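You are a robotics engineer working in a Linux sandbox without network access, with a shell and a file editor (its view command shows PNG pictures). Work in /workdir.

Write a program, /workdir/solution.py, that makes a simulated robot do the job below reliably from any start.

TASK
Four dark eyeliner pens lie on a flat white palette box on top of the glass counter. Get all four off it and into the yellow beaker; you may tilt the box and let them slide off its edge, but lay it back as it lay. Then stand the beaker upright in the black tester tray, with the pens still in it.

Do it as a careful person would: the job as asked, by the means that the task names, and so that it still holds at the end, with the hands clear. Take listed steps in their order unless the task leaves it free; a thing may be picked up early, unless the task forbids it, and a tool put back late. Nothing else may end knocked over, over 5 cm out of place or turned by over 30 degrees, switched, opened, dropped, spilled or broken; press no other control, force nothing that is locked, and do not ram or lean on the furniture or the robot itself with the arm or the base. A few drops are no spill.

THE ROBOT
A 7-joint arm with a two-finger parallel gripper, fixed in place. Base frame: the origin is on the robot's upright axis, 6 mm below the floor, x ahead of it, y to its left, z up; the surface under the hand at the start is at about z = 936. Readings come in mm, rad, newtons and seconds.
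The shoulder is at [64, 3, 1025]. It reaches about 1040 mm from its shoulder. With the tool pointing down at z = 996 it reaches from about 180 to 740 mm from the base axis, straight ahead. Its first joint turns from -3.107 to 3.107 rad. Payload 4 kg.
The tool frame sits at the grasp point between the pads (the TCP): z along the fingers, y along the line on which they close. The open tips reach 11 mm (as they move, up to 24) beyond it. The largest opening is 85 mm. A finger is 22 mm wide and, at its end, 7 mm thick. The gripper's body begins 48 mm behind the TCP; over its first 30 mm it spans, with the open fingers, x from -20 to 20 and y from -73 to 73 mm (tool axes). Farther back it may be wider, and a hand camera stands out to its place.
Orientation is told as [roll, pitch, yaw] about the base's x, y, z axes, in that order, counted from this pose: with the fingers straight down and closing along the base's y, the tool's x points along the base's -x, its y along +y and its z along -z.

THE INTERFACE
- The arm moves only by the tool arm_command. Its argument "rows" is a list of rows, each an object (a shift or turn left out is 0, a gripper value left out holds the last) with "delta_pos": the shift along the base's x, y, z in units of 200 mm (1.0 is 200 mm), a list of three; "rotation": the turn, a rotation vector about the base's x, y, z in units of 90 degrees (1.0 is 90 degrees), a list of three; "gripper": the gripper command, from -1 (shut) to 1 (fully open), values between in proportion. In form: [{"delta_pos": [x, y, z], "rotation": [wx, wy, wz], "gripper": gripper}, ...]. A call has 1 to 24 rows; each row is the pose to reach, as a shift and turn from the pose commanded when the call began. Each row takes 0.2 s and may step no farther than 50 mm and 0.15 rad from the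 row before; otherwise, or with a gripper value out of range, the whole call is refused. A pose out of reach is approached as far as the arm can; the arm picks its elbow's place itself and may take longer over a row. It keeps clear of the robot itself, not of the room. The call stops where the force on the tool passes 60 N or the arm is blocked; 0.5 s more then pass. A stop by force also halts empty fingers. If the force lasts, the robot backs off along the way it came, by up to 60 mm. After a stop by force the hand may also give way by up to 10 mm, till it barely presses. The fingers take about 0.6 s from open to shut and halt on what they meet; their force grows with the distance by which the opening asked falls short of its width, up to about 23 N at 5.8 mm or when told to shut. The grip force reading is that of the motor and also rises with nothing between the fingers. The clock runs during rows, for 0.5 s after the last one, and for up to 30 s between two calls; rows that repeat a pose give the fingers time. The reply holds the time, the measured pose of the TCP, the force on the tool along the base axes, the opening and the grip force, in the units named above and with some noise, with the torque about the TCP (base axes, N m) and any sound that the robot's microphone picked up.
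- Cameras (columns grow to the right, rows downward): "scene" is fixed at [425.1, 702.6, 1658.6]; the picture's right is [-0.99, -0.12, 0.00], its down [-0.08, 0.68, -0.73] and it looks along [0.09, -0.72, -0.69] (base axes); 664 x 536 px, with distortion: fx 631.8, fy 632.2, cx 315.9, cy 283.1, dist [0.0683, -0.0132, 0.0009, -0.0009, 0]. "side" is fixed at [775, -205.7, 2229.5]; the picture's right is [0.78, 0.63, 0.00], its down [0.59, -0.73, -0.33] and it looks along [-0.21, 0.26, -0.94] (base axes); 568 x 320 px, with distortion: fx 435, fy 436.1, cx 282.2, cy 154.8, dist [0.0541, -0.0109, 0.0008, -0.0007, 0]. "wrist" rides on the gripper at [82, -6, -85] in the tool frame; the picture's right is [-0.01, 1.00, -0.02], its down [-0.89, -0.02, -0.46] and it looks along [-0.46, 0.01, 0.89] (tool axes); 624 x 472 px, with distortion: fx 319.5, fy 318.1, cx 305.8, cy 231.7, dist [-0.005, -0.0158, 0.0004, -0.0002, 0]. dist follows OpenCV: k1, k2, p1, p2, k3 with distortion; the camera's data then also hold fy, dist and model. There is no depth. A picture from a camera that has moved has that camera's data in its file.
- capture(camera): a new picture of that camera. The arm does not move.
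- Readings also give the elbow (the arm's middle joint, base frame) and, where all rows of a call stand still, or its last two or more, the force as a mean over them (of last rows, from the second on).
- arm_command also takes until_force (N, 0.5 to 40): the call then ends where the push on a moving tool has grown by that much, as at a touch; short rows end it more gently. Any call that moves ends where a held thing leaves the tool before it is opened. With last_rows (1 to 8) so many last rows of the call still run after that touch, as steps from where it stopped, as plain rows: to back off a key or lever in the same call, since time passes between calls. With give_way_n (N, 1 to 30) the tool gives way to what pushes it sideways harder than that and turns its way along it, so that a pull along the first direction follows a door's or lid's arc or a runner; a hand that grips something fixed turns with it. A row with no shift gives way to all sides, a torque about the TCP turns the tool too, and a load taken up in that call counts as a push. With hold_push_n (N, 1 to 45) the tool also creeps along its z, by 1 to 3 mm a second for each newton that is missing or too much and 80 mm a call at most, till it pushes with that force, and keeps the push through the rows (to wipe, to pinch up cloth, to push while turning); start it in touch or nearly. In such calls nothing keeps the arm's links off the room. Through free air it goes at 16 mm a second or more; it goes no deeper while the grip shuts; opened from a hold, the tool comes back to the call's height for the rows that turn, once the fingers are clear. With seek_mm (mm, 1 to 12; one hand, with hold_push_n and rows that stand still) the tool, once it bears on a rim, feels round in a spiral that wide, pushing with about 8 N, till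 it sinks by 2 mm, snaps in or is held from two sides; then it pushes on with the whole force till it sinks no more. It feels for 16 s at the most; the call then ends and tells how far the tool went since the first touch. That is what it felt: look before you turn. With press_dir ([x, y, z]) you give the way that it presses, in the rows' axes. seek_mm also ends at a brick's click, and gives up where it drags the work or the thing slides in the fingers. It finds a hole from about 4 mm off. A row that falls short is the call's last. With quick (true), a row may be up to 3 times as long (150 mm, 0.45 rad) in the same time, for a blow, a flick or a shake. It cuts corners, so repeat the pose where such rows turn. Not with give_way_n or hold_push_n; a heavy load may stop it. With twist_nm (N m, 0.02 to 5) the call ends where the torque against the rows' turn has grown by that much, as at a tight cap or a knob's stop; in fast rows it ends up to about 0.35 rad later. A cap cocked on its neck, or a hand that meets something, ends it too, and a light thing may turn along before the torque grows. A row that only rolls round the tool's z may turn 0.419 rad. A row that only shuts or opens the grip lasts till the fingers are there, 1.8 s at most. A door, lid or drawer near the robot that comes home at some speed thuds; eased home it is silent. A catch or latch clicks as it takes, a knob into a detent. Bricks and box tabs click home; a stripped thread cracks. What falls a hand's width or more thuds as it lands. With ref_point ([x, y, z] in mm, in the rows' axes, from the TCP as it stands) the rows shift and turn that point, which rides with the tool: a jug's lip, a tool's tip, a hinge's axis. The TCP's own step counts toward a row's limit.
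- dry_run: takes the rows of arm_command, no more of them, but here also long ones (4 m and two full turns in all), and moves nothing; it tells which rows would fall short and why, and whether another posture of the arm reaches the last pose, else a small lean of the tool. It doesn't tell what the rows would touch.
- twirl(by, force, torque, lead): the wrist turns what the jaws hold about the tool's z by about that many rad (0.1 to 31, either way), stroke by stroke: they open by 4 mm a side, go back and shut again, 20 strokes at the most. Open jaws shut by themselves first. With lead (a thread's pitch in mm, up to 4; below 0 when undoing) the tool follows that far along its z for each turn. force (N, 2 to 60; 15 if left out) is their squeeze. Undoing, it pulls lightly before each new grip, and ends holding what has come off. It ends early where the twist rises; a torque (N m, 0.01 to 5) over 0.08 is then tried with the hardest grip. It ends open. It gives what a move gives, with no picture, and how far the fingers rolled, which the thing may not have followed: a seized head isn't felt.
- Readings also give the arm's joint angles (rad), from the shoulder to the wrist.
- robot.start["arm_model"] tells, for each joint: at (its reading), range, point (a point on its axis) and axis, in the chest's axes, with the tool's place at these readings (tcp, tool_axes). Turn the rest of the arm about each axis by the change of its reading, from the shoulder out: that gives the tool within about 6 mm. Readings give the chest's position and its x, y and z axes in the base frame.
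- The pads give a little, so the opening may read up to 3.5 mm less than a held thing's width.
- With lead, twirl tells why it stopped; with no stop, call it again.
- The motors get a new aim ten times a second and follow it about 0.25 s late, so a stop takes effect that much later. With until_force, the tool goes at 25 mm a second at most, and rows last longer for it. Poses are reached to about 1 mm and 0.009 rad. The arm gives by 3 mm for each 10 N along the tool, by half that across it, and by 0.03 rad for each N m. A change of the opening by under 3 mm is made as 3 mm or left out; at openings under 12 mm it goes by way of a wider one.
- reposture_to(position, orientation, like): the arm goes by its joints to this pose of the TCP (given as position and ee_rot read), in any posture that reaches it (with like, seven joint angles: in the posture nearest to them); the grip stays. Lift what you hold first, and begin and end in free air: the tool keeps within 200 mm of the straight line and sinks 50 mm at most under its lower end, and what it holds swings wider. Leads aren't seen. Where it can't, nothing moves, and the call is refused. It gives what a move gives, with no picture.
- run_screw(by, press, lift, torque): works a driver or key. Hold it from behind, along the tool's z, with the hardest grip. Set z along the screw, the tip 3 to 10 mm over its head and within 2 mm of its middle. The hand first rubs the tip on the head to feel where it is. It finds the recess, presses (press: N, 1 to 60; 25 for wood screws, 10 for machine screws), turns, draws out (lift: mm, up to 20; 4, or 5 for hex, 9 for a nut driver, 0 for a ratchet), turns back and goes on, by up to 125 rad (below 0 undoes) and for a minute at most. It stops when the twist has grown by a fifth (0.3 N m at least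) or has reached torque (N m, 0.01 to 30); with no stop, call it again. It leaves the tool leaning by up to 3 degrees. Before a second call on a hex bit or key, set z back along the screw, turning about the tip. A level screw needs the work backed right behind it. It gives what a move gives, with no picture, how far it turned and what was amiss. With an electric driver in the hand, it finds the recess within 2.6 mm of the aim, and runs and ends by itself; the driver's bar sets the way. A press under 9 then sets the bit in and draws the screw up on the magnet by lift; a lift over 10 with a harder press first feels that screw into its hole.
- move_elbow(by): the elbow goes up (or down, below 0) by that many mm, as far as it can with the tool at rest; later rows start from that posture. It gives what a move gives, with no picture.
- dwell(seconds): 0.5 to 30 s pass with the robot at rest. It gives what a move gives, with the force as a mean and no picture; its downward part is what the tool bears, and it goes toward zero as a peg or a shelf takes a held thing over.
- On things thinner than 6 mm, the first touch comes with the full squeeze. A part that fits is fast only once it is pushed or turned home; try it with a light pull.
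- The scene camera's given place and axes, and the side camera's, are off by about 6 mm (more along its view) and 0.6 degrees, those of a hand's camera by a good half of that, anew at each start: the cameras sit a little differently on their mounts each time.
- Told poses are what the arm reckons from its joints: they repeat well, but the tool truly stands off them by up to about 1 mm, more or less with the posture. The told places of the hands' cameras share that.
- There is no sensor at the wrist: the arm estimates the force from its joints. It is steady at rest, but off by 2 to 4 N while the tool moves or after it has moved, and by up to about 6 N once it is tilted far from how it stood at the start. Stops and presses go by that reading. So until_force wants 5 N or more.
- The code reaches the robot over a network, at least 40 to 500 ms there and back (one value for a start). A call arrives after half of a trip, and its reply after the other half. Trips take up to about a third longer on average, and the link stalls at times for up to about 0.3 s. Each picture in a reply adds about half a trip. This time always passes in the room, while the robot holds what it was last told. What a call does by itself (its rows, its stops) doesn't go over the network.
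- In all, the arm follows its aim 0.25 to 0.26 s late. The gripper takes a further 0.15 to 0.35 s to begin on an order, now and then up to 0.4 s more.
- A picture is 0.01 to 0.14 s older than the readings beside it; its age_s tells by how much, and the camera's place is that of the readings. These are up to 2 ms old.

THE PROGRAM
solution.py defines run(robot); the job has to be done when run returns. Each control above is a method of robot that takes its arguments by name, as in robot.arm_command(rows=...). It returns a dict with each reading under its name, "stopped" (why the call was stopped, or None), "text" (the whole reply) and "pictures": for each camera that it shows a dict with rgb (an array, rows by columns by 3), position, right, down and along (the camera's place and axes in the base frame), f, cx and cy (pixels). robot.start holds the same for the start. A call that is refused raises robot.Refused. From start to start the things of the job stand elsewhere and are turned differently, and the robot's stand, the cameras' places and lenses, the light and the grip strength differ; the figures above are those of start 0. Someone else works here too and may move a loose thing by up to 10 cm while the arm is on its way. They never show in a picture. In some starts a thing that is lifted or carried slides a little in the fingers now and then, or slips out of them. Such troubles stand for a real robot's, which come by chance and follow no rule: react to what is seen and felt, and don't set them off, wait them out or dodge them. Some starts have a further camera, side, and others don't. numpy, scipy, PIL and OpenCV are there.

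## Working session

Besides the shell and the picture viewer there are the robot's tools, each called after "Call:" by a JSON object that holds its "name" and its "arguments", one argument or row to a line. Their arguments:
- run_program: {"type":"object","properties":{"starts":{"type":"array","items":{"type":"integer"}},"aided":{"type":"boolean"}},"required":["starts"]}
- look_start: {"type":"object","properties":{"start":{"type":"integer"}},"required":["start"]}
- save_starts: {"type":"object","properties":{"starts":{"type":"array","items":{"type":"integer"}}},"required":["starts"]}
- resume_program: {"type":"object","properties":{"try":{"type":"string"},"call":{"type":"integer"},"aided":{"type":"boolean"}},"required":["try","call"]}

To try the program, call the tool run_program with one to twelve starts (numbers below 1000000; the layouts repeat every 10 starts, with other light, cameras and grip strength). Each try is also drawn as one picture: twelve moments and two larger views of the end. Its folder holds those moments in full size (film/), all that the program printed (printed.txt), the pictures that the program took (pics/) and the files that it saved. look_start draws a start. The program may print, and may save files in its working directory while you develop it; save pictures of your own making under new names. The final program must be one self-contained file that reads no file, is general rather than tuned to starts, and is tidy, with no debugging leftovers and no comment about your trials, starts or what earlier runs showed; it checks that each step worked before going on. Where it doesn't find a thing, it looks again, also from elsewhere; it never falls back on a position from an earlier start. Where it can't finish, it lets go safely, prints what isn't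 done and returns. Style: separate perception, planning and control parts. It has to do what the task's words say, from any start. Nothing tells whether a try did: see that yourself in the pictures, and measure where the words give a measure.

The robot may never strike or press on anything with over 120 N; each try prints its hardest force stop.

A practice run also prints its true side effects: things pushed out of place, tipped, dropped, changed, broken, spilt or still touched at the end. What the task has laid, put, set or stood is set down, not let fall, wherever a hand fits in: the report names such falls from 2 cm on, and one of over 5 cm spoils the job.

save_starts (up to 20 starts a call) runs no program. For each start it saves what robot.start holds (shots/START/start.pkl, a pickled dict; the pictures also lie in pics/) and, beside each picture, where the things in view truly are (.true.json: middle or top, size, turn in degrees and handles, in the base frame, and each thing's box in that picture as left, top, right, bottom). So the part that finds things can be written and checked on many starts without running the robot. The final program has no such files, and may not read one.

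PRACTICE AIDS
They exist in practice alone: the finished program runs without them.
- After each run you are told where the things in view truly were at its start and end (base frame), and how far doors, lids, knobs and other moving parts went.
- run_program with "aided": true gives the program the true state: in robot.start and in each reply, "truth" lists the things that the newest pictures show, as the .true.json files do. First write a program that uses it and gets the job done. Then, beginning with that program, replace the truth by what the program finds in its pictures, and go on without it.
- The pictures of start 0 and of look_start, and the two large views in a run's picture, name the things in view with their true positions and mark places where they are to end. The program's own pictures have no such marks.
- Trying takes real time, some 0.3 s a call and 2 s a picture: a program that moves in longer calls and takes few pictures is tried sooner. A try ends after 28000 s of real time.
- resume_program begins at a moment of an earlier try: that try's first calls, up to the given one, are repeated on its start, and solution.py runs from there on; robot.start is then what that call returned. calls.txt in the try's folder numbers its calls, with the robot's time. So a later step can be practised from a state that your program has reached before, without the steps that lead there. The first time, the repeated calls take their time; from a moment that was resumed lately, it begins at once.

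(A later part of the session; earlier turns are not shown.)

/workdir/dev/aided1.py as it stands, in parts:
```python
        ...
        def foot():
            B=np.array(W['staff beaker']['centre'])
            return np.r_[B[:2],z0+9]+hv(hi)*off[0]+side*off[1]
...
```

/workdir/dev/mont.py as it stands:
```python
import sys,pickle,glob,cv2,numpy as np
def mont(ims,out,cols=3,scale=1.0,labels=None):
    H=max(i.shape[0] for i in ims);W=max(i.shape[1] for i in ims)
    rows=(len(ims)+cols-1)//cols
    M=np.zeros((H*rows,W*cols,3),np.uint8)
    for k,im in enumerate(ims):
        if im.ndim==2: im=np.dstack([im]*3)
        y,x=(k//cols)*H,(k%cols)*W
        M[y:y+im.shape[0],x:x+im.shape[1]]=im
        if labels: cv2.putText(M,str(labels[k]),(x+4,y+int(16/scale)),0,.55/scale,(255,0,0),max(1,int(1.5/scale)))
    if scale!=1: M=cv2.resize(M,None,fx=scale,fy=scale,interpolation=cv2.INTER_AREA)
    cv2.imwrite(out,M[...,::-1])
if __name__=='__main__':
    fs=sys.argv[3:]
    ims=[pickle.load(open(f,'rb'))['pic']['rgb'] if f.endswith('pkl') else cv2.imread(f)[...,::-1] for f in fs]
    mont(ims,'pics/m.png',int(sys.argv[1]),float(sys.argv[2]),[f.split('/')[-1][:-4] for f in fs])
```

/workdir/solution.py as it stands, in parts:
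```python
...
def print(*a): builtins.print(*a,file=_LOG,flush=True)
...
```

View /workdir/pics/m.png

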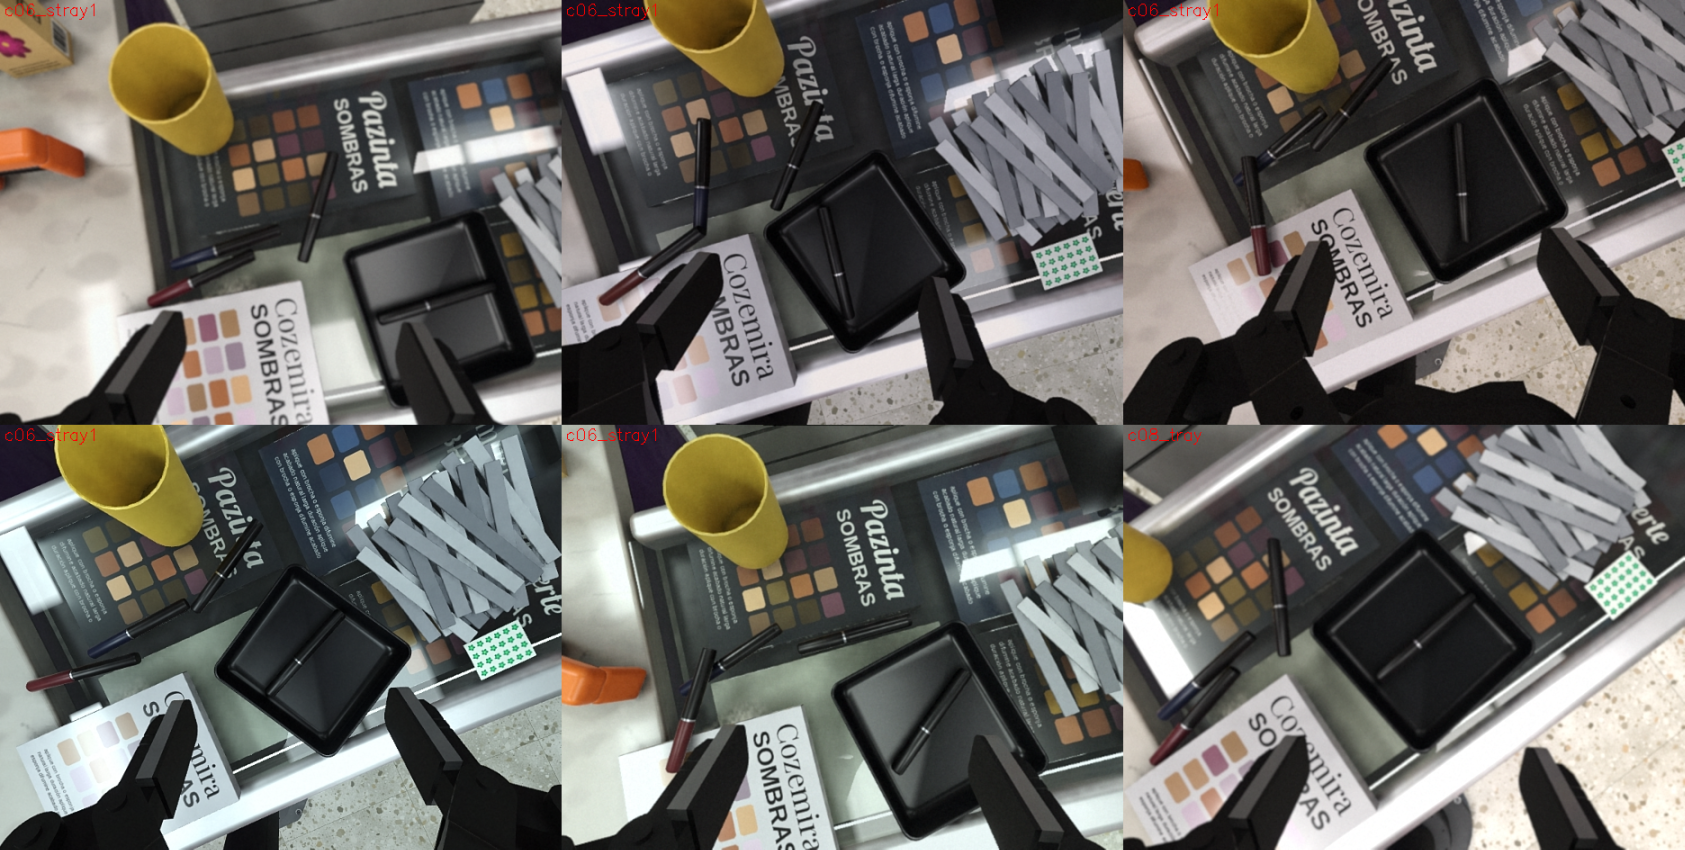

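```bash
cd /workdir
cat > dev/p0_geometry.py <<'E'
"""Put the four eyeliner pens into the yellow beaker, then stand the beaker in the black tray.

The pens are picked off the palette box one by one, so the box itself is never moved. Each is
taken obliquely near one end, turned upright and lowered to the beaker's bottom.

Parts: geometry, perception, planning, control, and the job that ties them together.
Lengths are in mm, angles in rad, and places in the base frame unless said otherwise.
"""
import itertools
from dataclasses import dataclass, replace

import cv2
import numpy as np
from scipy.optimize import least_squares
from scipy.spatial.transform import Rotation

PEN_COUNT = 4
ROUGH_SURFACE_Z = 936.0


# ======================================================================================
# Geometry
# ======================================================================================

UP = np.array([0.0, 0.0, 1.0])
DEG = np.pi / 180
FULL_OPENING = 85.0
FINGER_HALF_WIDTH = 11.0
FINGER_THICKNESS = 7.5
PAD_LENGTH = 38.0


def unit(vectors):
    return vectors / np.maximum(np.linalg.norm(vectors, axis=-1, keepdims=True), 1e-9)


def level(heading):
    """The horizontal unit vector(s) of a heading."""
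    heading = np.asarray(heading, float)
    return np.stack([np.cos(heading), np.sin(heading), np.zeros_like(heading)], axis=-1)


def heading_of(vector):
    return float(np.arctan2(vector[1], vector[0]))


def at_height(point, z):
    return np.array([point[0], point[1], z], float)


def flat_distance(a, b):
    return np.linalg.norm(np.asarray(a)[..., :2] - np.asarray(b)[..., :2], axis=-1)


def segment_distance(points, a, b):
    share = np.clip((points - a) @ (b - a) / ((b - a) @ (b - a)), 0, 1)
    return np.linalg.norm(points - a - share[..., None] * (b - a), axis=-1)


def lattice(*axes):
    return np.array(list(itertools.product(*axes)), float)


def fingertip_reach(opening):
    """How far the tips stand beyond the TCP; they swing forward as the jaws close."""
    return float(np.interp(opening, [0, 30, 45, 60, 75, 85], [24, 23.5, 22, 19.5, 15, 11]))


@dataclass(frozen=True)
class Pose:
    """The tool's place; the columns of `axes` are its x, y and z."""
    position: np.ndarray
    axes: np.ndarray

    @classmethod
    def placing(cls, tool_point, place, axes):
        """The pose with these axes that brings a point of the tool to a place."""
        return cls(place - axes @ tool_point, axes)

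    def to_base(self, points):
        return np.asarray(points) @ self.axes.T + self.position

    def to_tool(self, points):
        return (np.asarray(points) - self.position) @ self.axes

    def shifted(self, shift):
        return Pose(self.position + shift, self.axes)

    def raised_to(self, z):
        return self.shifted(UP * max(0.0, z - self.position[2]))

    def way_to(self, other):
        """Shift and rotation vector that lead to another pose."""
        turn = Rotation.from_matrix(other.axes @ self.axes.T).as_rotvec()
        return other.position - self.position, turn

    def toward(self, other, share):
        shift, turn = self.way_to(other)
        return Pose(self.position + share * shift,
                    Rotation.from_rotvec(share * turn).as_matrix() @ self.axes)


def tool_axes(heading, pitch, roll=0.0):
    """Fingers down with the camera toward `heading`, pitched that way, then rolled about it."""
    ahead = level(heading)
    z = np.sin(pitch) * ahead - np.cos(pitch) * UP
    x = np.cos(pitch) * ahead + np.sin(pitch) * UP
    return Rotation.from_rotvec(roll * ahead).as_matrix() @ np.column_stack([x, np.cross(z, x), z])


@dataclass(frozen=True)
class Beaker:
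    foot: np.ndarray
    height: float = 94.0
    radius: float = 37.0

    @property
    def rim_z(self):
        return self.foot[2] + self.height

    def outline(self):
        ring = self.foot + self.radius * level(np.linspace(0, 2 * np.pi, 48, endpoint=False))
        return np.vstack([ring, ring + UP * self.height])

    def distance(self, points):
        """Distance of points from the beaker taken as a solid."""
        aside = flat_distance(points, self.foot) - self.radius
        return np.maximum(aside, points[..., 2] - self.rim_z)

    def wall_distance(self, points):
        aside = np.abs(flat_distance(points, self.foot) - self.radius + 1.5) - 1.5
        return np.hypot(np.maximum(aside, 0), np.maximum(points[..., 2] - self.rim_z, 0))


@dataclass(frozen=True)
class Pen:
    ends: np.ndarray
    score: float = 0.0
    SLENDERNESS = 0.057

    @property
    def centre(self):
        return self.ends.mean(axis=0)

    @property
    def length(self):
        return float(np.linalg.norm(self.ends[1] - self.ends[0]))

    @property
    def radius(self):
        return self.SLENDERNESS * self.length

    @property
    def direction(self):
        return unit(self.ends[1] - self.ends[0])

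    def reversed(self):
        return replace(self, ends=self.ends[::-1])

    def distance(self, points):
        inset = self.direction * self.radius / 2
        return segment_distance(points, self.ends[0] + inset, self.ends[1] - inset) - self.radius


@dataclass(frozen=True)
class Tray:
    """A shallow rectangular tray, placed by the middle of its rim."""
    rim: np.ndarray
    heading: float
    half_sizes: np.ndarray
    score: float = 0.0
    DEPTH = 28.0
    FLOOR = 4.0
    WALL = 7.0

    def outside(self, points):
        """How far points lie outside the rim, seen from above; negative within."""
        local = (points - self.rim) @ level([self.heading, self.heading + np.pi / 2]).T
        return (np.abs(local) - self.half_sizes).max(axis=-1)

    def wall_distance(self, points):
        aside = np.abs(self.outside(points) + self.WALL / 2) - self.WALL / 2
        return np.maximum(aside, points[..., 2] - self.rim[2])


E
cat > dev/p1_view.py <<'E'
# ======================================================================================
# Perception: pictures and cameras
# ======================================================================================

class View:
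    """A picture with its camera's geometry; `tool` and `opening` are given for the hand camera."""

    def __init__(self, picture, tool=None, opening=FULL_OPENING):
        self.rgb = np.ascontiguousarray(picture["rgb"], np.uint8)
        self.shape = self.rgb.shape[:2]
        self.focal = np.array([picture["f"], picture.get("fy", picture["f"])], float)
        self.middle = np.array([picture["cx"], picture["cy"]], float)
        self.dist = np.array(picture.get("dist", np.zeros(5)), float)
        self.told_position = np.array(picture["position"], float)
        self.told_axes = np.array([picture[name] for name in ("right", "down", "along")], float)
        self.position, self.axes = self.told_position, self.told_axes
        self.tool = tool
        green = cv2.GaussianBlur(self.rgb[..., 1].astype(np.float32), (0, 0), 0.6)
        self.shade = np.log(green + 10)
        self.clear = np.ones(self.shape, np.float32)
        if tool is not None:
            for part in self._hand_parts(opening):
                self.clear[self.silhouette(tool.to_base(part))] = 0

    @staticmethod
    def _hand_parts(opening):
        """Generous convex covers of the fingers, their links and the palm, in tool axes."""
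        inner, tip = opening / 2 - 3, fingertip_reach(opening) + 4
        heel = tip - PAD_LENGTH
        pad = np.vstack([lattice([-15, 15], [inner, inner + 13], [tip]),
                         lattice([-15, 15], [inner, inner + 20], [heel - 6])])
        link = np.vstack([lattice([-20, 20], [inner + 3, inner + 30], [heel]),
                          lattice([-20, 22], [5, 75], [-55, -110])])
        palm = lattice([-22, 24], [-45, 45], [-46, -110])
        return [pad, link, pad * [1, -1, 1], link * [1, -1, 1], palm]

    def corrected(self, error):
        """The camera's place and axes, given its mounting error (shift and turn, camera axes)."""
        return (self.told_position + error[:3] @ self.told_axes,
                Rotation.from_rotvec(error[3:]).as_matrix() @ self.told_axes)

    def correct(self, error):
        self.position, self.axes = self.corrected(error)
        return self

    def project(self, points):
        local = (np.asarray(points) - self.position) @ self.axes.T
        depth = np.maximum(local[..., 2], 5.0)
        x, y = local[..., 0] / depth, local[..., 1] / depth
        k1, k2, p1, p2, k3 = self.dist
        r2 = np.minimum(x * x + y * y, 2.2)
        gain = 1 + r2 * (k1 + r2 * (k2 + r2 * k3))
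        bent = np.stack([x * gain + 2 * p1 * x * y + p2 * (r2 + 2 * x * x),
                         y * gain + 2 * p2 * x * y + p1 * (r2 + 2 * y * y)], axis=-1)
        return np.clip(bent * self.focal + self.middle, -2e4, 2e4)

    def bearings(self, pixels):
        """Unit lines of sight in the camera's own axes."""
        matrix = np.array([[self.focal[0], 0, self.middle[0]],
                           [0, self.focal[1], self.middle[1]], [0, 0, 1]])
        flat = cv2.undistortPoints(np.array(pixels, float).reshape(-1, 1, 2), matrix, self.dist)
        return unit(np.column_stack([flat[:, 0], np.ones(len(flat))]))

    def rays(self, pixels):
        return self.bearings(pixels) @ self.axes

    def onto_plane(self, pixels, z):
        rays = self.rays(pixels)
        return self.position + rays * ((z - self.position[2]) / np.minimum(rays[:, 2:], -0.05))

    def pixel_size(self, point):
        return float((point - self.position) @ self.axes[2] / self.focal[0])

    def sample(self, image, points):
        """An image's values where the points appear; 0 outside the picture."""
        pixels = self.project(points).astype(np.float32)
        grid = pixels.reshape(len(pixels), -1, 2)
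        return cv2.remap(image, grid, None, cv2.INTER_LINEAR).reshape(pixels.shape[:-1])

    def sees(self, points):
        return self.sample(self.clear, points) > 0.99

    def silhouette(self, points):
        mask = np.zeros(self.shape, np.uint8)
        hull = cv2.convexHull(np.round(self.project(points)).astype(np.int32))
        return cv2.fillConvexPoly(mask, hull, 1).astype(bool)

    def from_above(self, centre, half_size, step):
        """The shades on a level square round `centre` and where they are seen; columns along x."""
        ticks = np.arange(-round(half_size / step), round(half_size / step) + 1) * step
        points = centre + np.stack(np.meshgrid(ticks, ticks, [0.0]), axis=-1)[:, :, 0]
        return self.sample(self.shade, points), self.sees(points)


def match_features(views):
    """For each pair of views, the bearings of the spots that both show."""
    sift = cv2.SIFT_create(900, enable_precise_upscale=True)
    found = []
    for view in views:
        grey = cv2.cvtColor(view.rgb, cv2.COLOR_RGB2GRAY)
        spots, looks = sift.detectAndCompute(grey, view.clear.astype(np.uint8))
        if len(spots) >= 10:
            found.append((view, view.bearings([spot.pt for spot in spots]), looks))
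    pairs = []
    for (one, sights_1, looks_1), (two, sights_2, looks_2) in itertools.combinations(found, 2):
        good = [best for best, second in cv2.BFMatcher().knnMatch(looks_1, looks_2, k=2)
                if best.distance < 0.7 * second.distance]
        if len(good) >= 10 and np.linalg.norm(one.position - two.position) > 40:
            pairs.append((one, sights_1[[m.queryIdx for m in good]],
                          two, sights_2[[m.trainIdx for m in good]]))
    return pairs


def cross_rays(origin_1, rays_1, origin_2, rays_2):
    """Where pairs of rays pass closest: the ranges along both, and the signed gaps."""
    normal = np.cross(rays_1, rays_2)
    square = np.maximum((normal ** 2).sum(axis=1), 1e-9)
    base = origin_2 - origin_1
    range_1 = (np.cross(base, rays_2) * normal).sum(axis=1) / square
    range_2 = (np.cross(base, rays_1) * normal).sum(axis=1) / square
    return range_1, range_2, normal @ base / np.sqrt(square)


def estimate_mounting_error(views):
    """The hand camera's mounting error that makes its lines of sight from several poses meet."""
    pairs = match_features(views)
    spread = np.array([2.5, 2.5, 3.5, 0.005, 0.005, 0.005])

    def misfit(scaled):
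        parts = []
        for one, sights_1, two, sights_2 in pairs:
            origin_1, axes_1 = one.corrected(scaled * spread)
            origin_2, axes_2 = two.corrected(scaled * spread)
            range_1, range_2, gap = cross_rays(origin_1, sights_1 @ axes_1,
                                               origin_2, sights_2 @ axes_2)
            noise = 0.3 + 0.001 * np.clip(np.hypot(range_1, range_2), 200, 3000)
            tamed = np.sign(gap) * np.sqrt(1 - 1 / (1 + (gap / noise / 3) ** 2)) * 3
            parts.append(tamed * np.sqrt(min(1.0, 12 / len(gap))))
        return np.concatenate(parts + [scaled * 0.5])

    return least_squares(misfit, np.zeros(6), max_nfev=40).x * spread


def climb(rate, start, steps, rounds=10):
    """Maximise `rate`, which scores rows of parameters, by sampling in a shrinking cloud."""
    random = np.random.default_rng(0)
    best, spread = np.array(start, float), np.array(steps, float)
    for _ in range(rounds):
        cloud = best + spread * random.standard_normal((160, len(best)))
        cloud[0] = best
        elite = cloud[np.argsort(rate(cloud))[-16:]]
        best, spread = elite.mean(axis=0), 0.25 * spread + 0.8 * elite.std(axis=0)
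    return best, float(rate(best[None])[0])


E
cat > dev/data.py <<'E'
import pickle,glob,sys,time,json
for _f in sorted(glob.glob('/workdir/dev/p[0-9]*.py')): exec(compile(open(_f).read(),_f,'exec'))
sys.path.insert(0,'/workdir/dev')
from mont import mont
np.set_printoptions(precision=1,suppress=True,linewidth=200)
def load(f):
    d=pickle.load(open(f,'rb'))
    wrist=np.linalg.norm(d['pic']['position']-d['p'])<200
    v=View(d['pic'],Pose(d['p'],d['R']) if wrist else None,d['w']); v.truth=d['truth']; v.name=f.split('/')[-1][:-4]; v.w=d['w']
    return v
def loadrun(r,pat='*'):
    return [v for v in map(load,sorted(glob.glob(f'{r}/c??_{pat}.pkl'))) if v.tool is not None]
def tr(v,name): return [t for t in v.truth if t['name']==name]
import os
_cal=pickle.load(open('/workdir/dev/cal.pkl','rb')) if os.path.exists('/workdir/dev/cal.pkl') else {}
def calrun(r,pat='*'): return [v.correct(_cal[r]) for v in loadrun(r,pat)]
E
cat > /tmp/a.py <<'E'
exec(open('/workdir/dev/data.py').read())
cal={}
ims=[]
for r in sorted(glob.glob('runs/00[345]*')):
    V=loadrun(r)
    t=time.time(); e=estimate_mounting_error(V[:4]); t=time.time()-t
    e2=estimate_mounting_error([v for v in V[:13]])
    cal[r]=e
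    print(r,'%.1f'%t,e[:3],e[3:]/DEG,'|',e2[:3],e2[3:]/DEG,V[0].focal[0],V[0].shape,V[0].tool.to_tool(V[0].position),np.degrees(np.arccos(V[0].axes[2]@V[0].tool.axes[:,2])).round(1))
    if r[-2:] in('t4','t7'):
        for v in (V[0],V[4],V[6]):
            im=v.rgb.copy(); cv2.drawContours(im,cv2.findContours((v.clear<.5).astype(np.uint8),cv2.RETR_LIST,1)[0],-1,(255,0,0),1); ims.append(im)
pickle.dump(cal,open('dev/cal.pkl','wb'))
mont(ims,'pics/m.png',3,0.7)
E
python3 /tmp/a.py
```

```text
runs/003_start1 0.3 [-1.6 -1.  -1.5] [0.4 0.1 0.1] | [-1.8 -1.8 -3.2] [0.4 0.1 0.1] 335.7 (472, 624) [ 82.8   4.3 -80.1] 29.0
runs/003_start2 0.2 [1.4 0.4 5.1] [-0.2 -0.1  0. ] | [1.3 0.3 2.5] [-0.2 -0.1  0.1] 340.8 (472, 624) [ 80.    4.6 -82.6] 28.3
runs/003_start9 0.2 [-3.3 -2.3  2.3] [ 0.3 -0.1  0.3] | [-4.8 -2.6  2. ] [ 0.3 -0.2  0.4] 294.9 (472, 624) [ 80.    6.3 -84.5] 23.4
runs/004_start0 0.2 [ 2.9 -2.3  0.8] [-0.1 -0.  -0. ] | [ 1.7 -2.7 -3.8] [-0.1 -0.1  0.1] 319.5 (472, 624) [ 81.4  -5.4 -85.4] 27.2
runs/004_start11 0.2 [0.7 1.  0.6] [ 0.3  0.4 -0.2] | [ 0.5 -0.1 -6.1] [ 0.5  0.3 -0.1] 349.5 (472, 624) [ 79.7  -2.  -82.5] 28.6
runs/004_start12 0.2 [ 1.3 -0.2  5. ] [ 0.1  0.  -0.2] | [1.  0.2 7.1] [ 0.1 -0.  -0.2] 338.0 (472, 624) [ 76.8  -0.1 -81.8] 21.0
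runs/004_start19 0.2 [ 1.1 -5.9  2.1] [ 0.2 -0.1 -0.2] | [ 0.3 -6.3  1. ] [ 0.3 -0.1 -0.1] 315.4 (472, 624) [ 79.2   3.3 -79.9] 21.3
runs/004_start3 0.2 [1.4 0.4 2.9] [-0.   0.2 -0.2] | [0.9 0.  1.9] [ 0.1  0.1 -0.2] 301.8 (472, 624) [ 82.9   1.1 -81.7] 25.6
runs/004_start4 0.2 [-2.2 -0.8 -1.1] [0.2 0.2 0.2] | [-1.8 -0.7  3.3] [0.3 0.1 0.1] 326.4 (472, 624) [ 80.2   4.7 -83.3] 22.9
runs/004_start5 0.2 [-3.  -3.1  2. ] [-0.  -0.1 -0.1] | [-3.2 -1.7  6.8] [-0.1 -0.  -0.2] 355.5 (472, 624) [ 80.9   5.1 -81.4] 21.2
runs/004_start6 0.2 [-3.9  3.7  2.9] [0.2 0.1 0.2] | [-3.5  4.1  2.1] [0.1 0.2 0.2] 335.5 (472, 624) [ 79.5   5.3 -79.2] 23.8
runs/004_start7 0.2 [ 1.8 -1.   0.1] [-0.1  0.  -0.1] | [ 1.8 -1.3 -1.5] [-0.1 -0.  -0.1] 335.4 (472, 624) [ 76.7   4.  -81.2] 29.4
runs/004_start8 0.2 [ 0.5 -2.8  1. ] [ 0.  -0.1  0. ] | [ 0.4 -2.7  1.3] [ 0.  -0.1 -0. ] 322.7 (472, 624) [ 77.8   2.9 -80.4] 29.5
runs/005_start21 0.2 [ 0.1  0.  -0.2] [ 0.   0.4 -0.2] | [ 0.8 -3.2  6.8] [-0.   0.4 -0.4] 314.8 (472, 624) [ 81.7   0.9 -84. ] 22.6
runs/005_start23 0.2 [ 0.3  0.1 -0.8] [ 0.3 -0.   0.1] | [ 4.1 -3.1  0.9] [ 0.3 -0.1  0.1] 323.1 (472, 624) [ 84.7   6.8 -85.8] 29.0
runs/005_start27 0.2 [-0.  -0.1  0. ] [ 0.   0.3 -0.4] | [-0.3  0.1 -5.1] [-0.   0.3 -0.4] 331.1 (472, 624) [ 75.3  -4.2 -81.4] 29.9
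runs/005_start28 0.2 [-0.2  0.   0.2] [ 0.1  0.4 -0.2] | [-3.9 -0.6 10.3] [ 0.1  0.4 -0.2] 302.0 (472, 624) [ 83.7   1.4 -82.5] 28.6
runs/005_start30 0.2 [-0.   0.1  0.3] [-0.  -0.1 -0.7] | [-1.2 -1.  -1.7] [-0.  -0.1 -0.7] 328.3 (472, 624) [ 81.4  -0.3 -80.7] 21.5
```

View /workdir/pics/m.png

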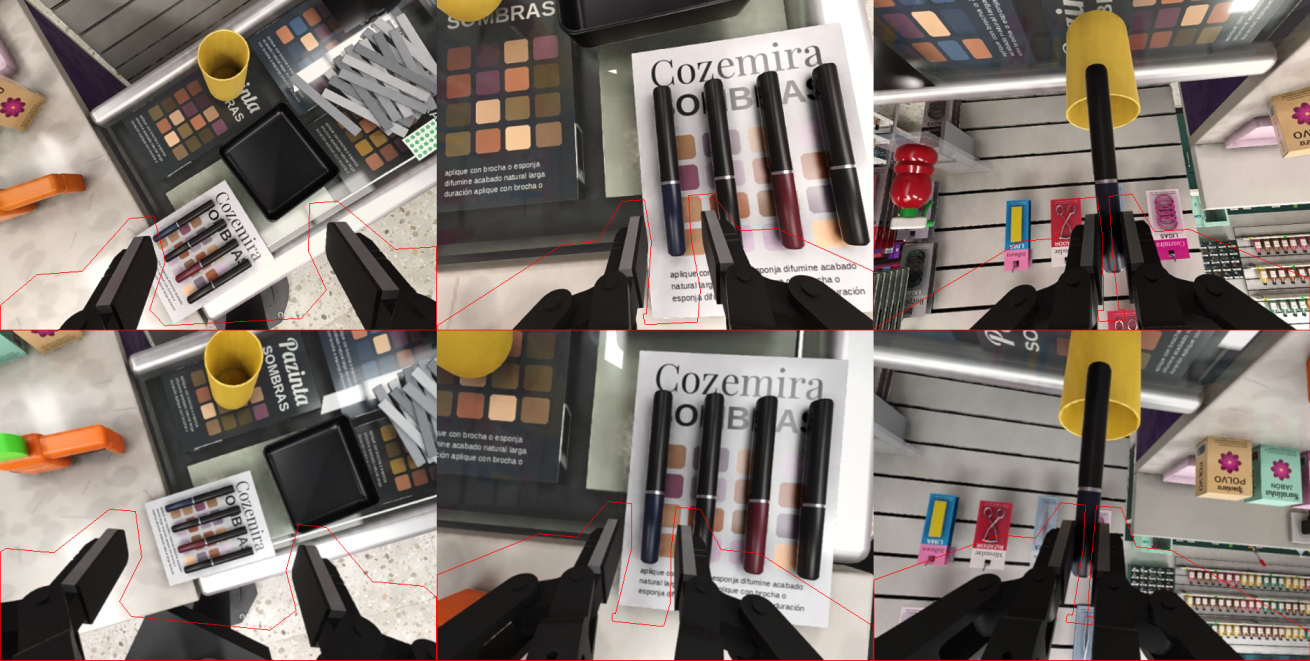

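```bash
cd /workdir; python3 - <<'E'
s=open('dev/p1_view.py').read()
s=s.replace("""lattice([-20, 20], [inner + 3, inner + 30], [heel]),
                          lattice([-20, 22], [5, 75], [-55, -110])])
        palm = lattice([-22, 24], [-45, 45], [-46, -110])""","""lattice([-18, 18], [inner + 3, inner + 26], [heel - 2]),
                          lattice([-20, 21], [5, 68], [-55, -110])])
        palm = lattice([-22, 22], [-45, 45], [-48, -110])""")
open('dev/p1_view.py','w').write(s)
E
cat > dev/p2_beaker.py <<'E'
# ======================================================================================
# Perception: the beaker
# ======================================================================================

def yellowness(view):
    """Per pixel, the saturation of yellow once the colour cast is taken out; 0 for other hues."""
    rgb = cv2.GaussianBlur(view.rgb.astype(np.float32), (0, 0), 0.8)
    high, low = rgb.max(axis=2), rgb.min(axis=2)
    grey = (low > 0.7 * high) & (high > 50) & (high < 245)
    if grey.sum() > 500:
        cast = rgb[grey].mean(axis=0)
        rgb *= cast.mean() / cast
    red, green, blue = rgb.transpose(2, 0, 1)
    hue = (green - blue) / np.maximum(red - blue, 1)
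    return np.where((hue > 0.6) & (hue < 1.2), (green - blue) / (green + 12), 0)


def yellow_mask(view):
    mask = (yellowness(view) > 0.42).astype(np.uint8)
    return cv2.morphologyEx(mask, cv2.MORPH_OPEN, np.ones((3, 3), np.uint8))


def spot_beakers(view, model):
    """Yellow patches shaped like an upright beaker, as (likeness, beaker), the best first."""
    size = max(3, int(7 / view.pixel_size(view.onto_plane([view.middle], model.foot[2])[0])))
    mask = cv2.morphologyEx(yellow_mask(view), cv2.MORPH_OPEN, np.ones((size, size), np.uint8))
    found = []
    for contour in cv2.findContours(mask, cv2.RETR_EXTERNAL, cv2.CHAIN_APPROX_NONE)[0]:
        if cv2.contourArea(contour) < 150:
            continue
        patch = cv2.fillConvexPoly(np.zeros_like(mask), cv2.convexHull(contour), 1).astype(bool)
        z = model.foot[2] + model.height / 2
        seen_at = view.onto_plane([np.argwhere(patch).mean(axis=0)[::-1]], z)[0]
        beaker, likeness = replace(model, foot=at_height(seen_at, model.foot[2])), 0.0
        for _ in range(4):
            shape = view.silhouette(beaker.outline()) & (view.clear > 0)
            if not shape.any():
                break
            likeness = (shape & patch).sum() / (shape | patch).sum()
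            drawn_at = view.onto_plane([np.argwhere(shape).mean(axis=0)[::-1]], z)[0]
            beaker = replace(beaker, foot=beaker.foot + at_height(seen_at - drawn_at, 0))
        if likeness > 0.55 and 250 < np.hypot(*beaker.foot[:2]) < 1000:
            found.append((likeness, beaker))
    return sorted(found, key=lambda item: -item[0])


def guess_beaker(views, model):
    """The rough place of the beaker on which the views agree best."""
    found = [item for view in views for item in spot_beakers(view, model)]
    groups = [[(likeness, other) for likeness, other in found
               if flat_distance(other.foot, beaker.foot) < 70] for _, beaker in found]
    if not groups:
        return None
    best = max(groups, key=lambda group: sum(likeness ** 4 for likeness, _ in group))
    return replace(model, foot=np.mean([beaker.foot for _, beaker in best], axis=0))


def outline_rays(view, beaker):
    """Lines of sight that graze the beaker: the outer edge of the yellow near its outline."""
    hull = cv2.convexHull(view.project(beaker.outline()).astype(np.float32))[:, 0]
    closed = np.vstack([hull, hull[:1]])
    run = np.r_[0, np.cumsum(np.linalg.norm(np.diff(closed, axis=0), axis=1))]
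    stations = np.linspace(0, run[-1], 140, endpoint=False)
    points = np.column_stack([np.interp(stations, run, closed[:, k]) for k in (0, 1)])
    outward = unit(np.roll(points, -1, axis=0) - np.roll(points, 1, axis=0))[:, ::-1] * [1, -1]
    outward *= np.sign(((points - points.mean(axis=0)) * outward).sum(axis=1))[:, None]
    span = 12 / view.pixel_size(beaker.foot + UP * beaker.height / 2)
    offsets = np.arange(-span - 4, span + 4, 0.5)
    lines = (points[:, None] + offsets[:, None] * outward[:, None]).astype(np.float32)

    def along(image):
        return cv2.remap(image.astype(np.float32), lines, None, cv2.INTER_LINEAR)

    yellow, clear = along(yellow_mask(view)), along(view.clear)
    chroma = along(view.rgb[..., :2].min(axis=2)) - along(view.rgb[..., 2])
    pixels = []
    for line, inside, seen, colour in zip(lines, yellow, clear, chroma):
        edge = int(np.argmax(np.cumsum(inside - 0.5)))
        if 8 <= edge < len(offsets) - 8 and seen[edge - 6:edge + 7].min() > 0.99:
            fall = np.maximum(-np.diff(colour[edge - 6:edge + 7]), 0) ** 2 + 1e-6
            pixels.append(np.average(line[edge - 6:edge + 6] + line[edge - 5:edge + 7], 0, fall) / 2)
    return view.rays(pixels) if pixels else np.zeros((0, 3))


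def grazing_gaps(origin, rays, beaker):
    """By how much rays miss the beaker's outline; negative where they cut into it."""
    slopes = rays[:, :2] / np.minimum(rays[:, 2:], -0.02)
    at_foot = origin[:2] + slopes * (beaker.foot[2] - origin[2]) - beaker.foot[:2]
    rise = -(at_foot * slopes).sum(axis=1) / ((slopes ** 2).sum(axis=1) + 1e-9)
    nearest = at_foot + slopes * np.clip(rise, 0, beaker.height)[:, None]
    slant = (unit(nearest) * slopes).sum(axis=1)
    return (np.linalg.norm(nearest, axis=1) - beaker.radius) / np.sqrt(1 + slant ** 2)


def fit_beaker(views, guess, with_size=False):
    """Fit an upright cylinder to the yellow outlines; None where they don't bear it out."""
    first = np.r_[guess.foot, guess.height, guess.radius]
    free = 5 if with_size else 2
    doubt = np.array([200, 200, 30, 30, 10])[:free]

    def build(values):
        values = np.r_[values, first[free:]]
        return Beaker(values[:3], values[3], values[4])

    def gaps(values, rays):
        return np.concatenate([grazing_gaps(view.position, some, build(values))
                               for view, some in zip(views, rays)])

    values = first[:free]
    for tolerance in (6.0, 2.0, 0.7):
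        rays = [outline_rays(view, build(values)) for view in views]
        values = least_squares(lambda v: np.r_[gaps(v, rays), (v - first[:free]) / doubt], values,
                               loss="cauchy", f_scale=tolerance, max_nfev=30).x
    agreeing = np.abs(gaps(values, rays)) < 2.0
    if agreeing.sum() < 35 * len(views) or agreeing.mean() < 0.55:
        return None
    return build(values)


def find_beaker(view, known):
    """The beaker in one view, where it was last seen or else wherever it now stands."""
    found = fit_beaker([view], known)
    if found is not None:
        return found
    fits = (fit_beaker([view], guess) for _, guess in spot_beakers(view, known))
    return next((fit for fit in fits if fit is not None), None)


E
cat >> dev/data.py <<'E'
def startviews(r):
    out=[]
    for cam in ('scene','side','wrist'):
        f=f'{r}/pics/000_{cam}'
        if not os.path.exists(f+'.json'): continue
        pic=json.load(open(f+'.json')); pic['rgb']=cv2.imread(f+'.png')[...,::-1]
        tool=None
        if cam=='wrist':
            R=np.diag([-1.,1,-1]); tool=Pose(np.array(pic['position'])-R@[80,0,-82],R)
        v=View(pic,tool); v.name=cam; out.append(v)
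    return out
E
cat > /tmp/a.py <<'E'
exec(open('/workdir/dev/data.py').read())
model=Beaker(np.array([0,0,936.]))
v=startviews('shots/0')[0]; print('tower',v.onto_plane([(105,192),(165,165),(60,160)],936))
for s in range(20):
    V=startviews(f'shots/{s}')
    t=[x for f in glob.glob(f'shots/{s}/pics/*true.json') for x in json.load(open(f))['things'] if x['name']=='staff beaker'][0]
    b=guess_beaker(V,model)
    print(s,b.foot[:2]-t['centre'][:2],[[(round(float(l),2),int(flat_distance(b.foot,t['centre']))) for l,b in spot_beakers(v,model)] for v in V])
cal={}
for r in sorted(glob.glob('runs/00[345]*')):
    V=loadrun(r); S=startviews(r)
    e=cal[r]=estimate_mounting_error(V[:4]+[S[-1]]+[v for v in V if 'prebeaker' in v.name or 'preins' in v.name][::4]+[v for v in V if 'close' in v.name])
    for v in V: v.correct(e)
    t=tr(V[0],'staff beaker')[0]
    g=guess_beaker(V[:1],model); b=fit_beaker(V[:3],g,True)
    if b is None: print(r,'none'); continue
    print(r[5:],e[2].round(1),b.foot[:2]-t['centre'][:2],np.array([b.foot[2]-t['foot_top_z'][0],b.rim_z-t['centre'][2]-t['size'][2]/2,2*b.radius-t['size'][1]]),end=' ')
    for k in ('top','preins','prebeaker','_ins'):
        es=[]
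        for v in V:
            if v.name.endswith(k) and tr(v,'staff beaker') and v is not V[-1]:
                f=find_beaker(v,b); es.append(99 if f is None else flat_distance(f.foot,tr(v,'staff beaker')[0]['centre']))
        if es: print(k,'%.1f'%max(es),end=' ')
    print()
pickle.dump(cal,open('dev/cal.pkl','wb'))
E
python3 /tmp/a.py
```

```text
tower [[ 952.6 -265.5  936. ]
 [ 865.3 -372.7  936. ]
 [1082.8 -362.9  936. ]]
0 [6.9 3.1] [[(0.94, 11)], [(0.9, 4), (0.59, 597)], []]
1 [ 5.3 -3.4] [[(0.92, 12), (0.56, 495)], [(0.93, 5)], [(0.77, 8)]]
2 [ 3.7 -4.9] [[(0.91, 21), (0.55, 587)], [(0.84, 2)], [(0.91, 2)]]
3 [4.8 5.3] [[(0.93, 11)], [(0.67, 12)], [(0.94, 6)]]
4 [ 0.5 -4.9] [[(0.76, 17), (0.56, 670)], [(0.71, 5)], [(0.85, 9)]]
5 [1.8 9.7] [[(0.93, 25)], [(0.88, 3), (0.58, 682)], [(0.89, 4)]]
6 [-4.8 -7. ] [[(0.96, 12)], [(0.94, 8)], []]
7 [-12.5   3.9] [[(0.84, 20)], [(0.9, 6)], []]
8 [1.6 6. ] [[(0.94, 13)], [(0.86, 15)], []]
9 [-10.    4.1] [[(0.77, 13)], [(0.64, 8), (0.57, 695)], []]
10 [4.9 7.8] [[(0.96, 6)], [(0.84, 11), (0.56, 594)], [(0.61, 599)]]
11 [-9.3  0.8] [[(0.95, 15)], [(0.93, 5), (0.6, 524)], []]
12 [-7.2  2.6] [[(0.92, 12)], [(0.92, 8)], []]
13 [-2.3  4. ] [[(0.93, 10), (0.56, 676)], [(0.82, 4)], []]
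14 [-2.2 -1.5] [[(0.83, 2)], [(0.72, 2)], []]
15 [1.2 7.7] [[(0.95, 12)], [(0.93, 10)], [(0.96, 1)]]
16 [5.7 2.4] [[(0.96, 15), (0.56, 643)], [(0.92, 7)], [(0.63, 35)]]
17 [2.1 0.2] [[(0.79, 3)], [(0.73, 7), (0.59, 630)], []]
18 [-0.2 -2.2] [[(0.92, 3)], [(0.91, 2)], []]
19 [ 7.7 -2.4] [[(0.73, 15), (0.57, 654)], [(0.69, 9)], []]
003_start1 -4.1 [-1.4 -0.4] [17.7  7.2  0.6] top 1.5 preins 8.2 prebeaker 2.5 _ins 2.6 
003_start2 5.4 [-0.6  0.7] [9.9 2.5 2.2] top 1.0 preins 7.5 prebeaker 0.5 _ins 6.5 
003_start9 1.8 [ 0.1 -0.9] [16.4  1.   3. ] top 1.5 preins 99.0 prebeaker 1.3 _ins 3.7 
004_start0 -3.3 [-1.3 -0.4] [7.1 1.6 2.5] top 1.3 preins 3.6 prebeaker 2.7 _ins 2.1 
004_start11 -2.1 [-1.2 -2. ] [18.   8.2  0.7] top 2.4 preins 3.6 prebeaker 1.8 _ins 1.0 
004_start12 7.1 [-0.3  0.8] [10.9  0.8  3.1] top 0.9 preins 99.0 prebeaker 1.6 _ins 5.2 
004_start19 1.7 [-1.6 -0.5] [19.1  2.2  3.1] top 1.7 preins 99.0 prebeaker 0.5 _ins 4.1 
004_start3 2.8 [-0.3  1. ] [11.9  1.8  2.6] top 1.0 preins 1.4 prebeaker 0.3 _ins 4.8 Traceback (most recent call last):
  File "/tmp/a.py", line 15, in <module>
    g=guess_beaker(V[:1],model); b=fit_beaker(V[:3],g,True)
                                   ~~~~~~~~~~^^^^^^^^^^^^^^
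  File "/workdir/dev/p2_beaker.py", line 97, in fit_beaker
    first = np.r_[guess.foot, guess.height, guess.radius]
                  ^^^^^^^^^^
AttributeError: 'NoneType' object has no attribute 'foot'
```

```bash
cd /workdir; cat > /tmp/b.py <<'E'
exec(open('/workdir/dev/data.py').read())
ims=[]
def crop(v):
    t=tr(v,'staff beaker')[0]
    b=Beaker(at_height(t['centre'],t['centre'][2]-t['size'][2]/2),t['size'][2],t['size'][1]/2)
    px=v.project(b.outline()); c=(px.min(0)+px.max(0))/2; s=400/(np.ptp(px,axis=0).max()*1.3)
    M=np.array([[s,0,200-s*c[0]],[0,s,200-s*c[1]]])
    im=cv2.warpAffine(v.rgb,M,(400,400),flags=cv2.INTER_CUBIC); m=cv2.warpAffine(yellow_mask(v),M,(400,400))
    cv2.drawContours(im,cv2.findContours(m,cv2.RETR_LIST,1)[0],-1,(0,255,255),1)
    for p in px: cv2.circle(im,tuple((M@[*p,1]).round().astype(int)),1,(255,0,0),-1)
    return im
for r,pats in [('004_start4',['survey','preins','prebeaker','ins']),('004_start19',['survey','preins','prebeaker','top'])]:
    for p in pats: ims.append(crop(calrun('runs/'+r,p)[-1 if p!='top' else 2]))
mont(ims,'pics/m.png',4)
E
python3 - <<'E'
s=open('/tmp/a.py').read()
s=s.replace("g=guess_beaker(V[:1],model);","g=guess_beaker(S,model);").replace("range(20)","range(0)")
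s=s.replace("    print(r[5:],e[2]","    if len(sys.argv)<2: continue\n    print(r[5:],e[2]")
open('/tmp/a.py','w').write(s)
E
python3 /tmp/a.py; python3 /tmp/b.py
```

```text
tower [[ 952.6 -265.5  936. ]
 [ 865.3 -372.7  936. ]
 [1082.8 -362.9  936. ]]
```

View /workdir/pics/m.png

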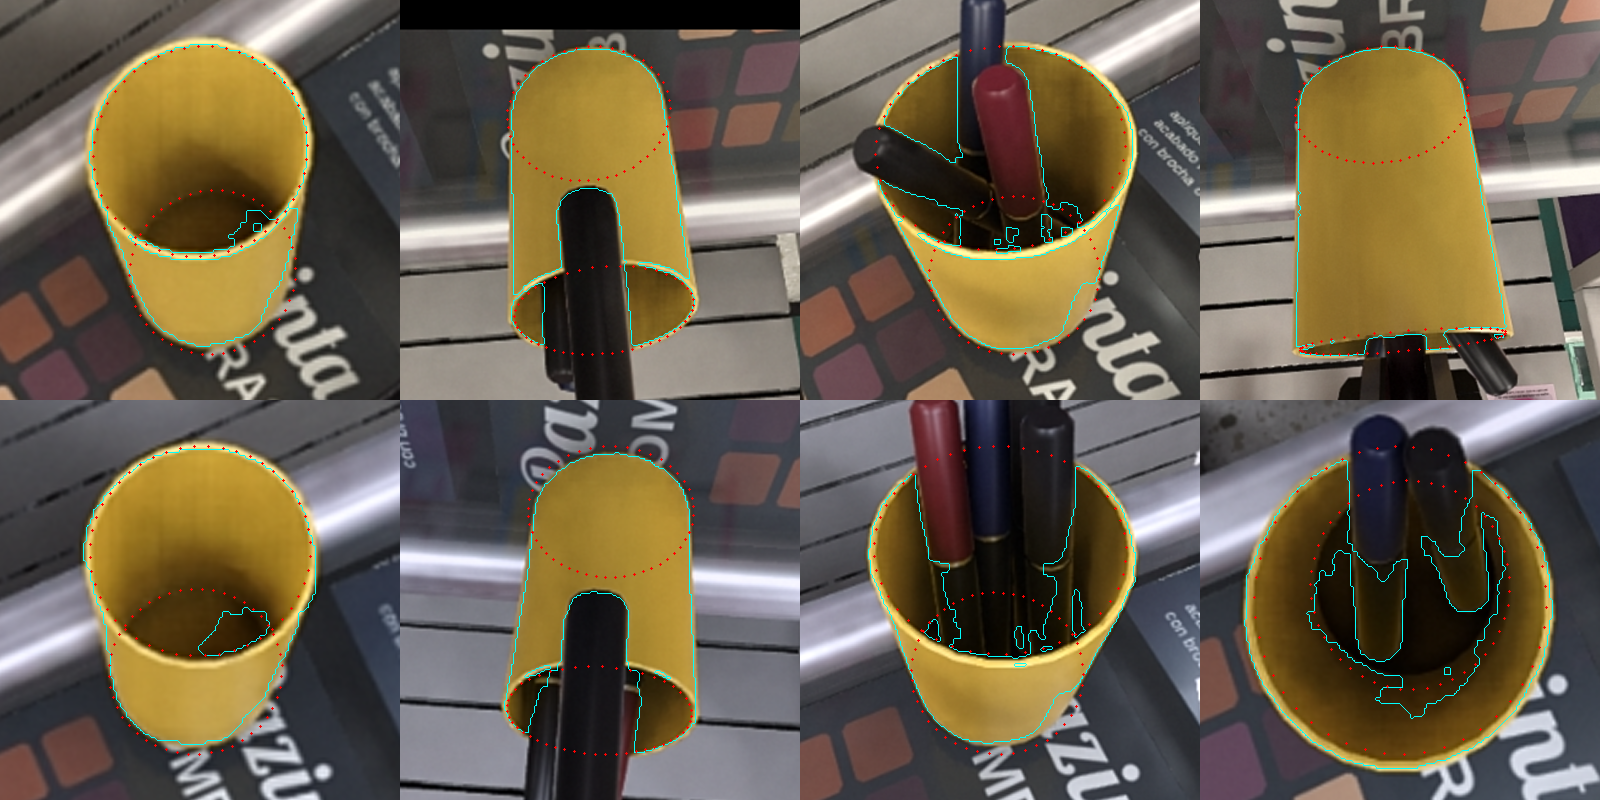

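```bash
cd /workdir; python3 - <<'E'
s=open('dev/p0_geometry.py').read()
s=s.replace('''class Beaker:
    foot: np.ndarray
    height: float = 94.0
    radius: float = 37.0
''','''class Beaker:
    """An upright, slightly conical cup; `radius` is that of its rim."""
    foot: np.ndarray
    height: float = 94.0
    radius: float = 38.0
    TAPER = 0.88
''')
s=s.replace('''        ring = self.foot + self.radius * level(np.linspace(0, 2 * np.pi, 48, endpoint=False))
        return np.vstack([ring, ring + UP * self.height])''','''        ring = self.radius * level(np.linspace(0, 2 * np.pi, 48, endpoint=False))
        return self.foot + np.vstack([ring * self.TAPER, ring + UP * self.height])''')
open('dev/p0_geometry.py','w').write(s)
s=open('dev/p2_beaker.py').read()
a=s.index('def yellowness'); b=s.index('def guess_beaker')
s=s[:a]+'''def yellow_patches(view, pixel_size):
    """Masks of the solid yellow patches, at several levels of saturation."""
    def disc(diameter):
        size = max(3, int(diameter / pixel_size) | 1)
        return cv2.getStructuringElement(cv2.MORPH_ELLIPSE, (size, size))

    for threshold in (0.32, 0.42, 0.52):
        mask = (view.yellowness > threshold).astype(np.uint8)
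        mask = cv2.morphologyEx(mask, cv2.MORPH_CLOSE, disc(3))
        mask = cv2.morphologyEx(mask, cv2.MORPH_OPEN, disc(7))
        for contour in cv2.findContours(mask, cv2.RETR_EXTERNAL, cv2.CHAIN_APPROX_NONE)[0]:
            if cv2.contourArea(contour) * pixel_size ** 2 > 1200:
                yield cv2.fillConvexPoly(np.zeros_like(mask), cv2.convexHull(contour), 1) > 0


def spot_beakers(view, model):
    """Yellow patches shaped like an upright beaker, as (likeness, beaker), the best first."""
    z = model.foot[2] + model.height / 2

    def place_of(mask):
        return view.onto_plane([np.argwhere(mask).mean(axis=0)[::-1]], z)[0]

    found = []
    for patch in yellow_patches(view, max(view.position[2] - z, 150) / view.focal[0]):
        seen_at = place_of(patch)
        beaker, likeness = replace(model, foot=at_height(seen_at, model.foot[2])), 0.0
        for _ in range(4):
            shape = view.silhouette(beaker.outline()) & (view.clear > 0)
            if not shape.any():
                break
            likeness = (shape & patch).sum() / (shape | patch).sum()
            beaker = replace(beaker, foot=beaker.foot + at_height(seen_at - place_of(shape), 0))
        if likeness > 0.62 and 250 < np.hypot(*beaker.foot[:2]) < 1000:
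            found.append((likeness, beaker))
    return sorted(found, key=lambda item: -item[0])


'''+s[b:]
s=s.replace("along(yellow_mask(view))","along(view.yellowness > 0.3)")
a=s.index("    slopes = rays[:, :2]"); b=s.index("def fit_beaker")
s=s[:a]+'''    shares = np.linspace(0, 1, 24)
    slopes = (rays[:, :2] / np.minimum(rays[:, 2:], -0.02))[:, None]
    drops = (beaker.foot[2] + shares * beaker.height - origin[2])[:, None]
    off_axis = origin[:2] + slopes * drops - beaker.foot[:2]
    radii = beaker.radius * (beaker.TAPER + (1 - beaker.TAPER) * shares)
    slant = (unit(off_axis) * slopes).sum(axis=2)
    return ((np.linalg.norm(off_axis, axis=2) - radii) / np.sqrt(1 + slant ** 2)).min(axis=1)


'''+s[b:]
s=s.replace("Fit an upright cylinder","Fit an upright beaker")
open('dev/p2_beaker.py','w').write(s)
s=open('dev/p1_view.py').read()
s=s.replace('''    def corrected(self, error):''','''    @cached_property
    def yellowness(self):
        """The saturation of yellow once the colour cast is taken out; 0 for other hues."""
        rgb = cv2.GaussianBlur(self.rgb.astype(np.float32), (0, 0), 0.8)
        high, low = rgb.max(axis=2), rgb.min(axis=2)
        grey = (low > 0.7 * high) & (high > 50) & (high < 245)
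        if grey.sum() > 500:
            cast = rgb[grey].mean(axis=0)
            rgb *= cast.mean() / cast
        red, green, blue = rgb.transpose(2, 0, 1)
        hue = (green - blue) / np.maximum(red - blue, 1)
        return np.where((hue > 0.6) & (hue < 1.2), (green - blue) / (green + 12), 0)

    def corrected(self, error):''')
open('dev/p1_view.py','w').write(s)
s=open('dev/p0_geometry.py').read()
s=s.replace("from dataclasses import dataclass, replace\n","from dataclasses import dataclass, replace\nfrom functools import cached_property\n")
open('dev/p0_geometry.py','w').write(s)
E
cat > dev/t_beaker.py <<'E'
exec(open('/workdir/dev/data.py').read())
model=Beaker(np.array([0,0,936.]))
runs=sorted(glob.glob('runs/00[34]*'))
data={r:(calrun(r),startviews(r)) for r in runs}
for taper in map(float,sys.argv[1:]):
  Beaker.TAPER=taper; rows=[]
  for r in runs:
    V,S=data[r]
    t=tr(V[0],'staff beaker')[0]
    g=guess_beaker(V[:3],model); b=fit_beaker(V[:3],g,True)
    if b is None: print(r,'none'); continue
    row=[*(b.foot[:2]-t['centre'][:2]),b.foot[2]-t['foot_top_z'][0],b.rim_z-t['centre'][2]-t['size'][2]/2,2*b.radius-t['size'][1]]
    for k in ('top','preins','prebeaker','_ins'):
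        es=[]
        for v in V:
            if v.name.endswith(k) and tr(v,'staff beaker') and v is not V[-1]:
                f=find_beaker(v,b); es.append(99 if f is None else flat_distance(f.foot,tr(v,'staff beaker')[0]['centre']))
        row.append(max(es))
    rows.append(row)
  rows=np.array(rows); print(taper,rows.mean(0),rows.std(0))
print(rows)
E
python3 dev/t_beaker.py 0.82 0.9 0.86
```

```text
0.82 [-0.7 -0.1 -4.2 -1.1  4.8  1.3  2.4  1.2  2.9] [0.6 0.8 3.4 1.6 0.6 0.5 1.1 0.8 1.3]
0.9 [-0.6 -0.2  2.8  0.8  3.7  1.3  2.1  1.   1.7] [0.6 0.8 3.4 1.  0.3 0.5 1.3 0.7 1.2]
0.86 [-0.6 -0.1 -0.3 -0.5  4.5  1.3  2.1  1.1  1.9] [0.6 0.8 3.1 1.2 0.4 0.5 1.  0.7 1.2]
[[-1.8 -0.1  5.3 -1.   4.3  1.9  1.1  1.4  2.4]
 [-0.8  0.9 -2.4 -1.9  4.8  1.2  3.   0.5  1.1]
 [ 0.2 -0.8  1.2 -0.5  4.2  1.4  0.8  0.8  1.1]
 [-1.  -0.5  0.6  0.3  4.2  1.3  2.   1.1  1.3]
 [-1.3 -1.9  5.1  0.2  4.2  2.4  2.5  2.1  4. ]
 [-0.4  0.9 -2.4 -1.2  5.   0.8  1.6  0.4  0.6]
 [-1.6 -0.5  3.   1.2  4.   1.7  2.9  1.1  2.1]
 [-0.3  1.  -2.1  0.4  4.1  0.9  1.1  1.2  1.1]
 [-1.1  0.2  0.6  1.9  3.9  1.5  4.7  2.8  4.8]
 [-0.  -0.8 -4.4 -1.4  4.4  0.9  2.6  1.6  1.9]
 [-0.2  0.1 -3.8 -1.1  4.4  0.9  1.6  0.6  1.4]
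 [-0.2  0.1 -2.3 -1.1  5.2  0.6  1.5  0.3  1.1]
 [ 0.1 -0.3 -1.9 -2.3  5.3  1.   2.   0.3  2.1]]
```

```bash
cd /workdir; sed -i 's/TAPER = 0.88/TAPER = 0.86/; s/radius: float = 38.0/radius: float = 38.5/' dev/p0_geometry.py
cat > /tmp/b.py <<'E'
exec(open('/workdir/dev/data.py').read())
# mean cross / long profiles at true poses
def tpen(t):
    u=level((t['yaw']+90)*DEG)*t['size'][2]/2
    return Pen(np.array([t['centre']-u,t['centre']+u]))
ims=[]
for r,pat in [('004_start3','box'),('004_start5','box'),('004_start12','box'),('005_start21','close0'),('005_start23','close0'),('005_start27','close0'),('005_start28','close0'),('005_start30','close0')]:
    V=calrun('runs/'+r,pat)
    for k in range(4):
        v=V[0] if pat=='box' else V[k]
        p=tpen(tr(v,'eyeliner')[k] if pat=='box' else min(tr(v,'eyeliner'),key=lambda t:flat_distance(t['centre'],v.position+[40,30,0])))
        n=unit(np.cross(p.direction,p.centre-v.position))
        P=p.centre+np.linspace(-.6,.6,420)[None,:,None]*p.length*p.direction+np.linspace(-.15,.15,105)[:,None,None]*p.length*n
        im=np.clip((v.sample(v.shade,P)-2.4)*80,0,255).astype(np.uint8); im=np.dstack([im]*3)
        for y in (52-20,52+20): im[y,35:386:10]=(255,0,0)
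        for x in (35,385,210-31,210+31): im[32:73:8,x]=(255,0,0)
        ims.append(im)
mont(ims,'pics/m.png',4)
E
python3 /tmp/b.py
```

```text
(no output)
```

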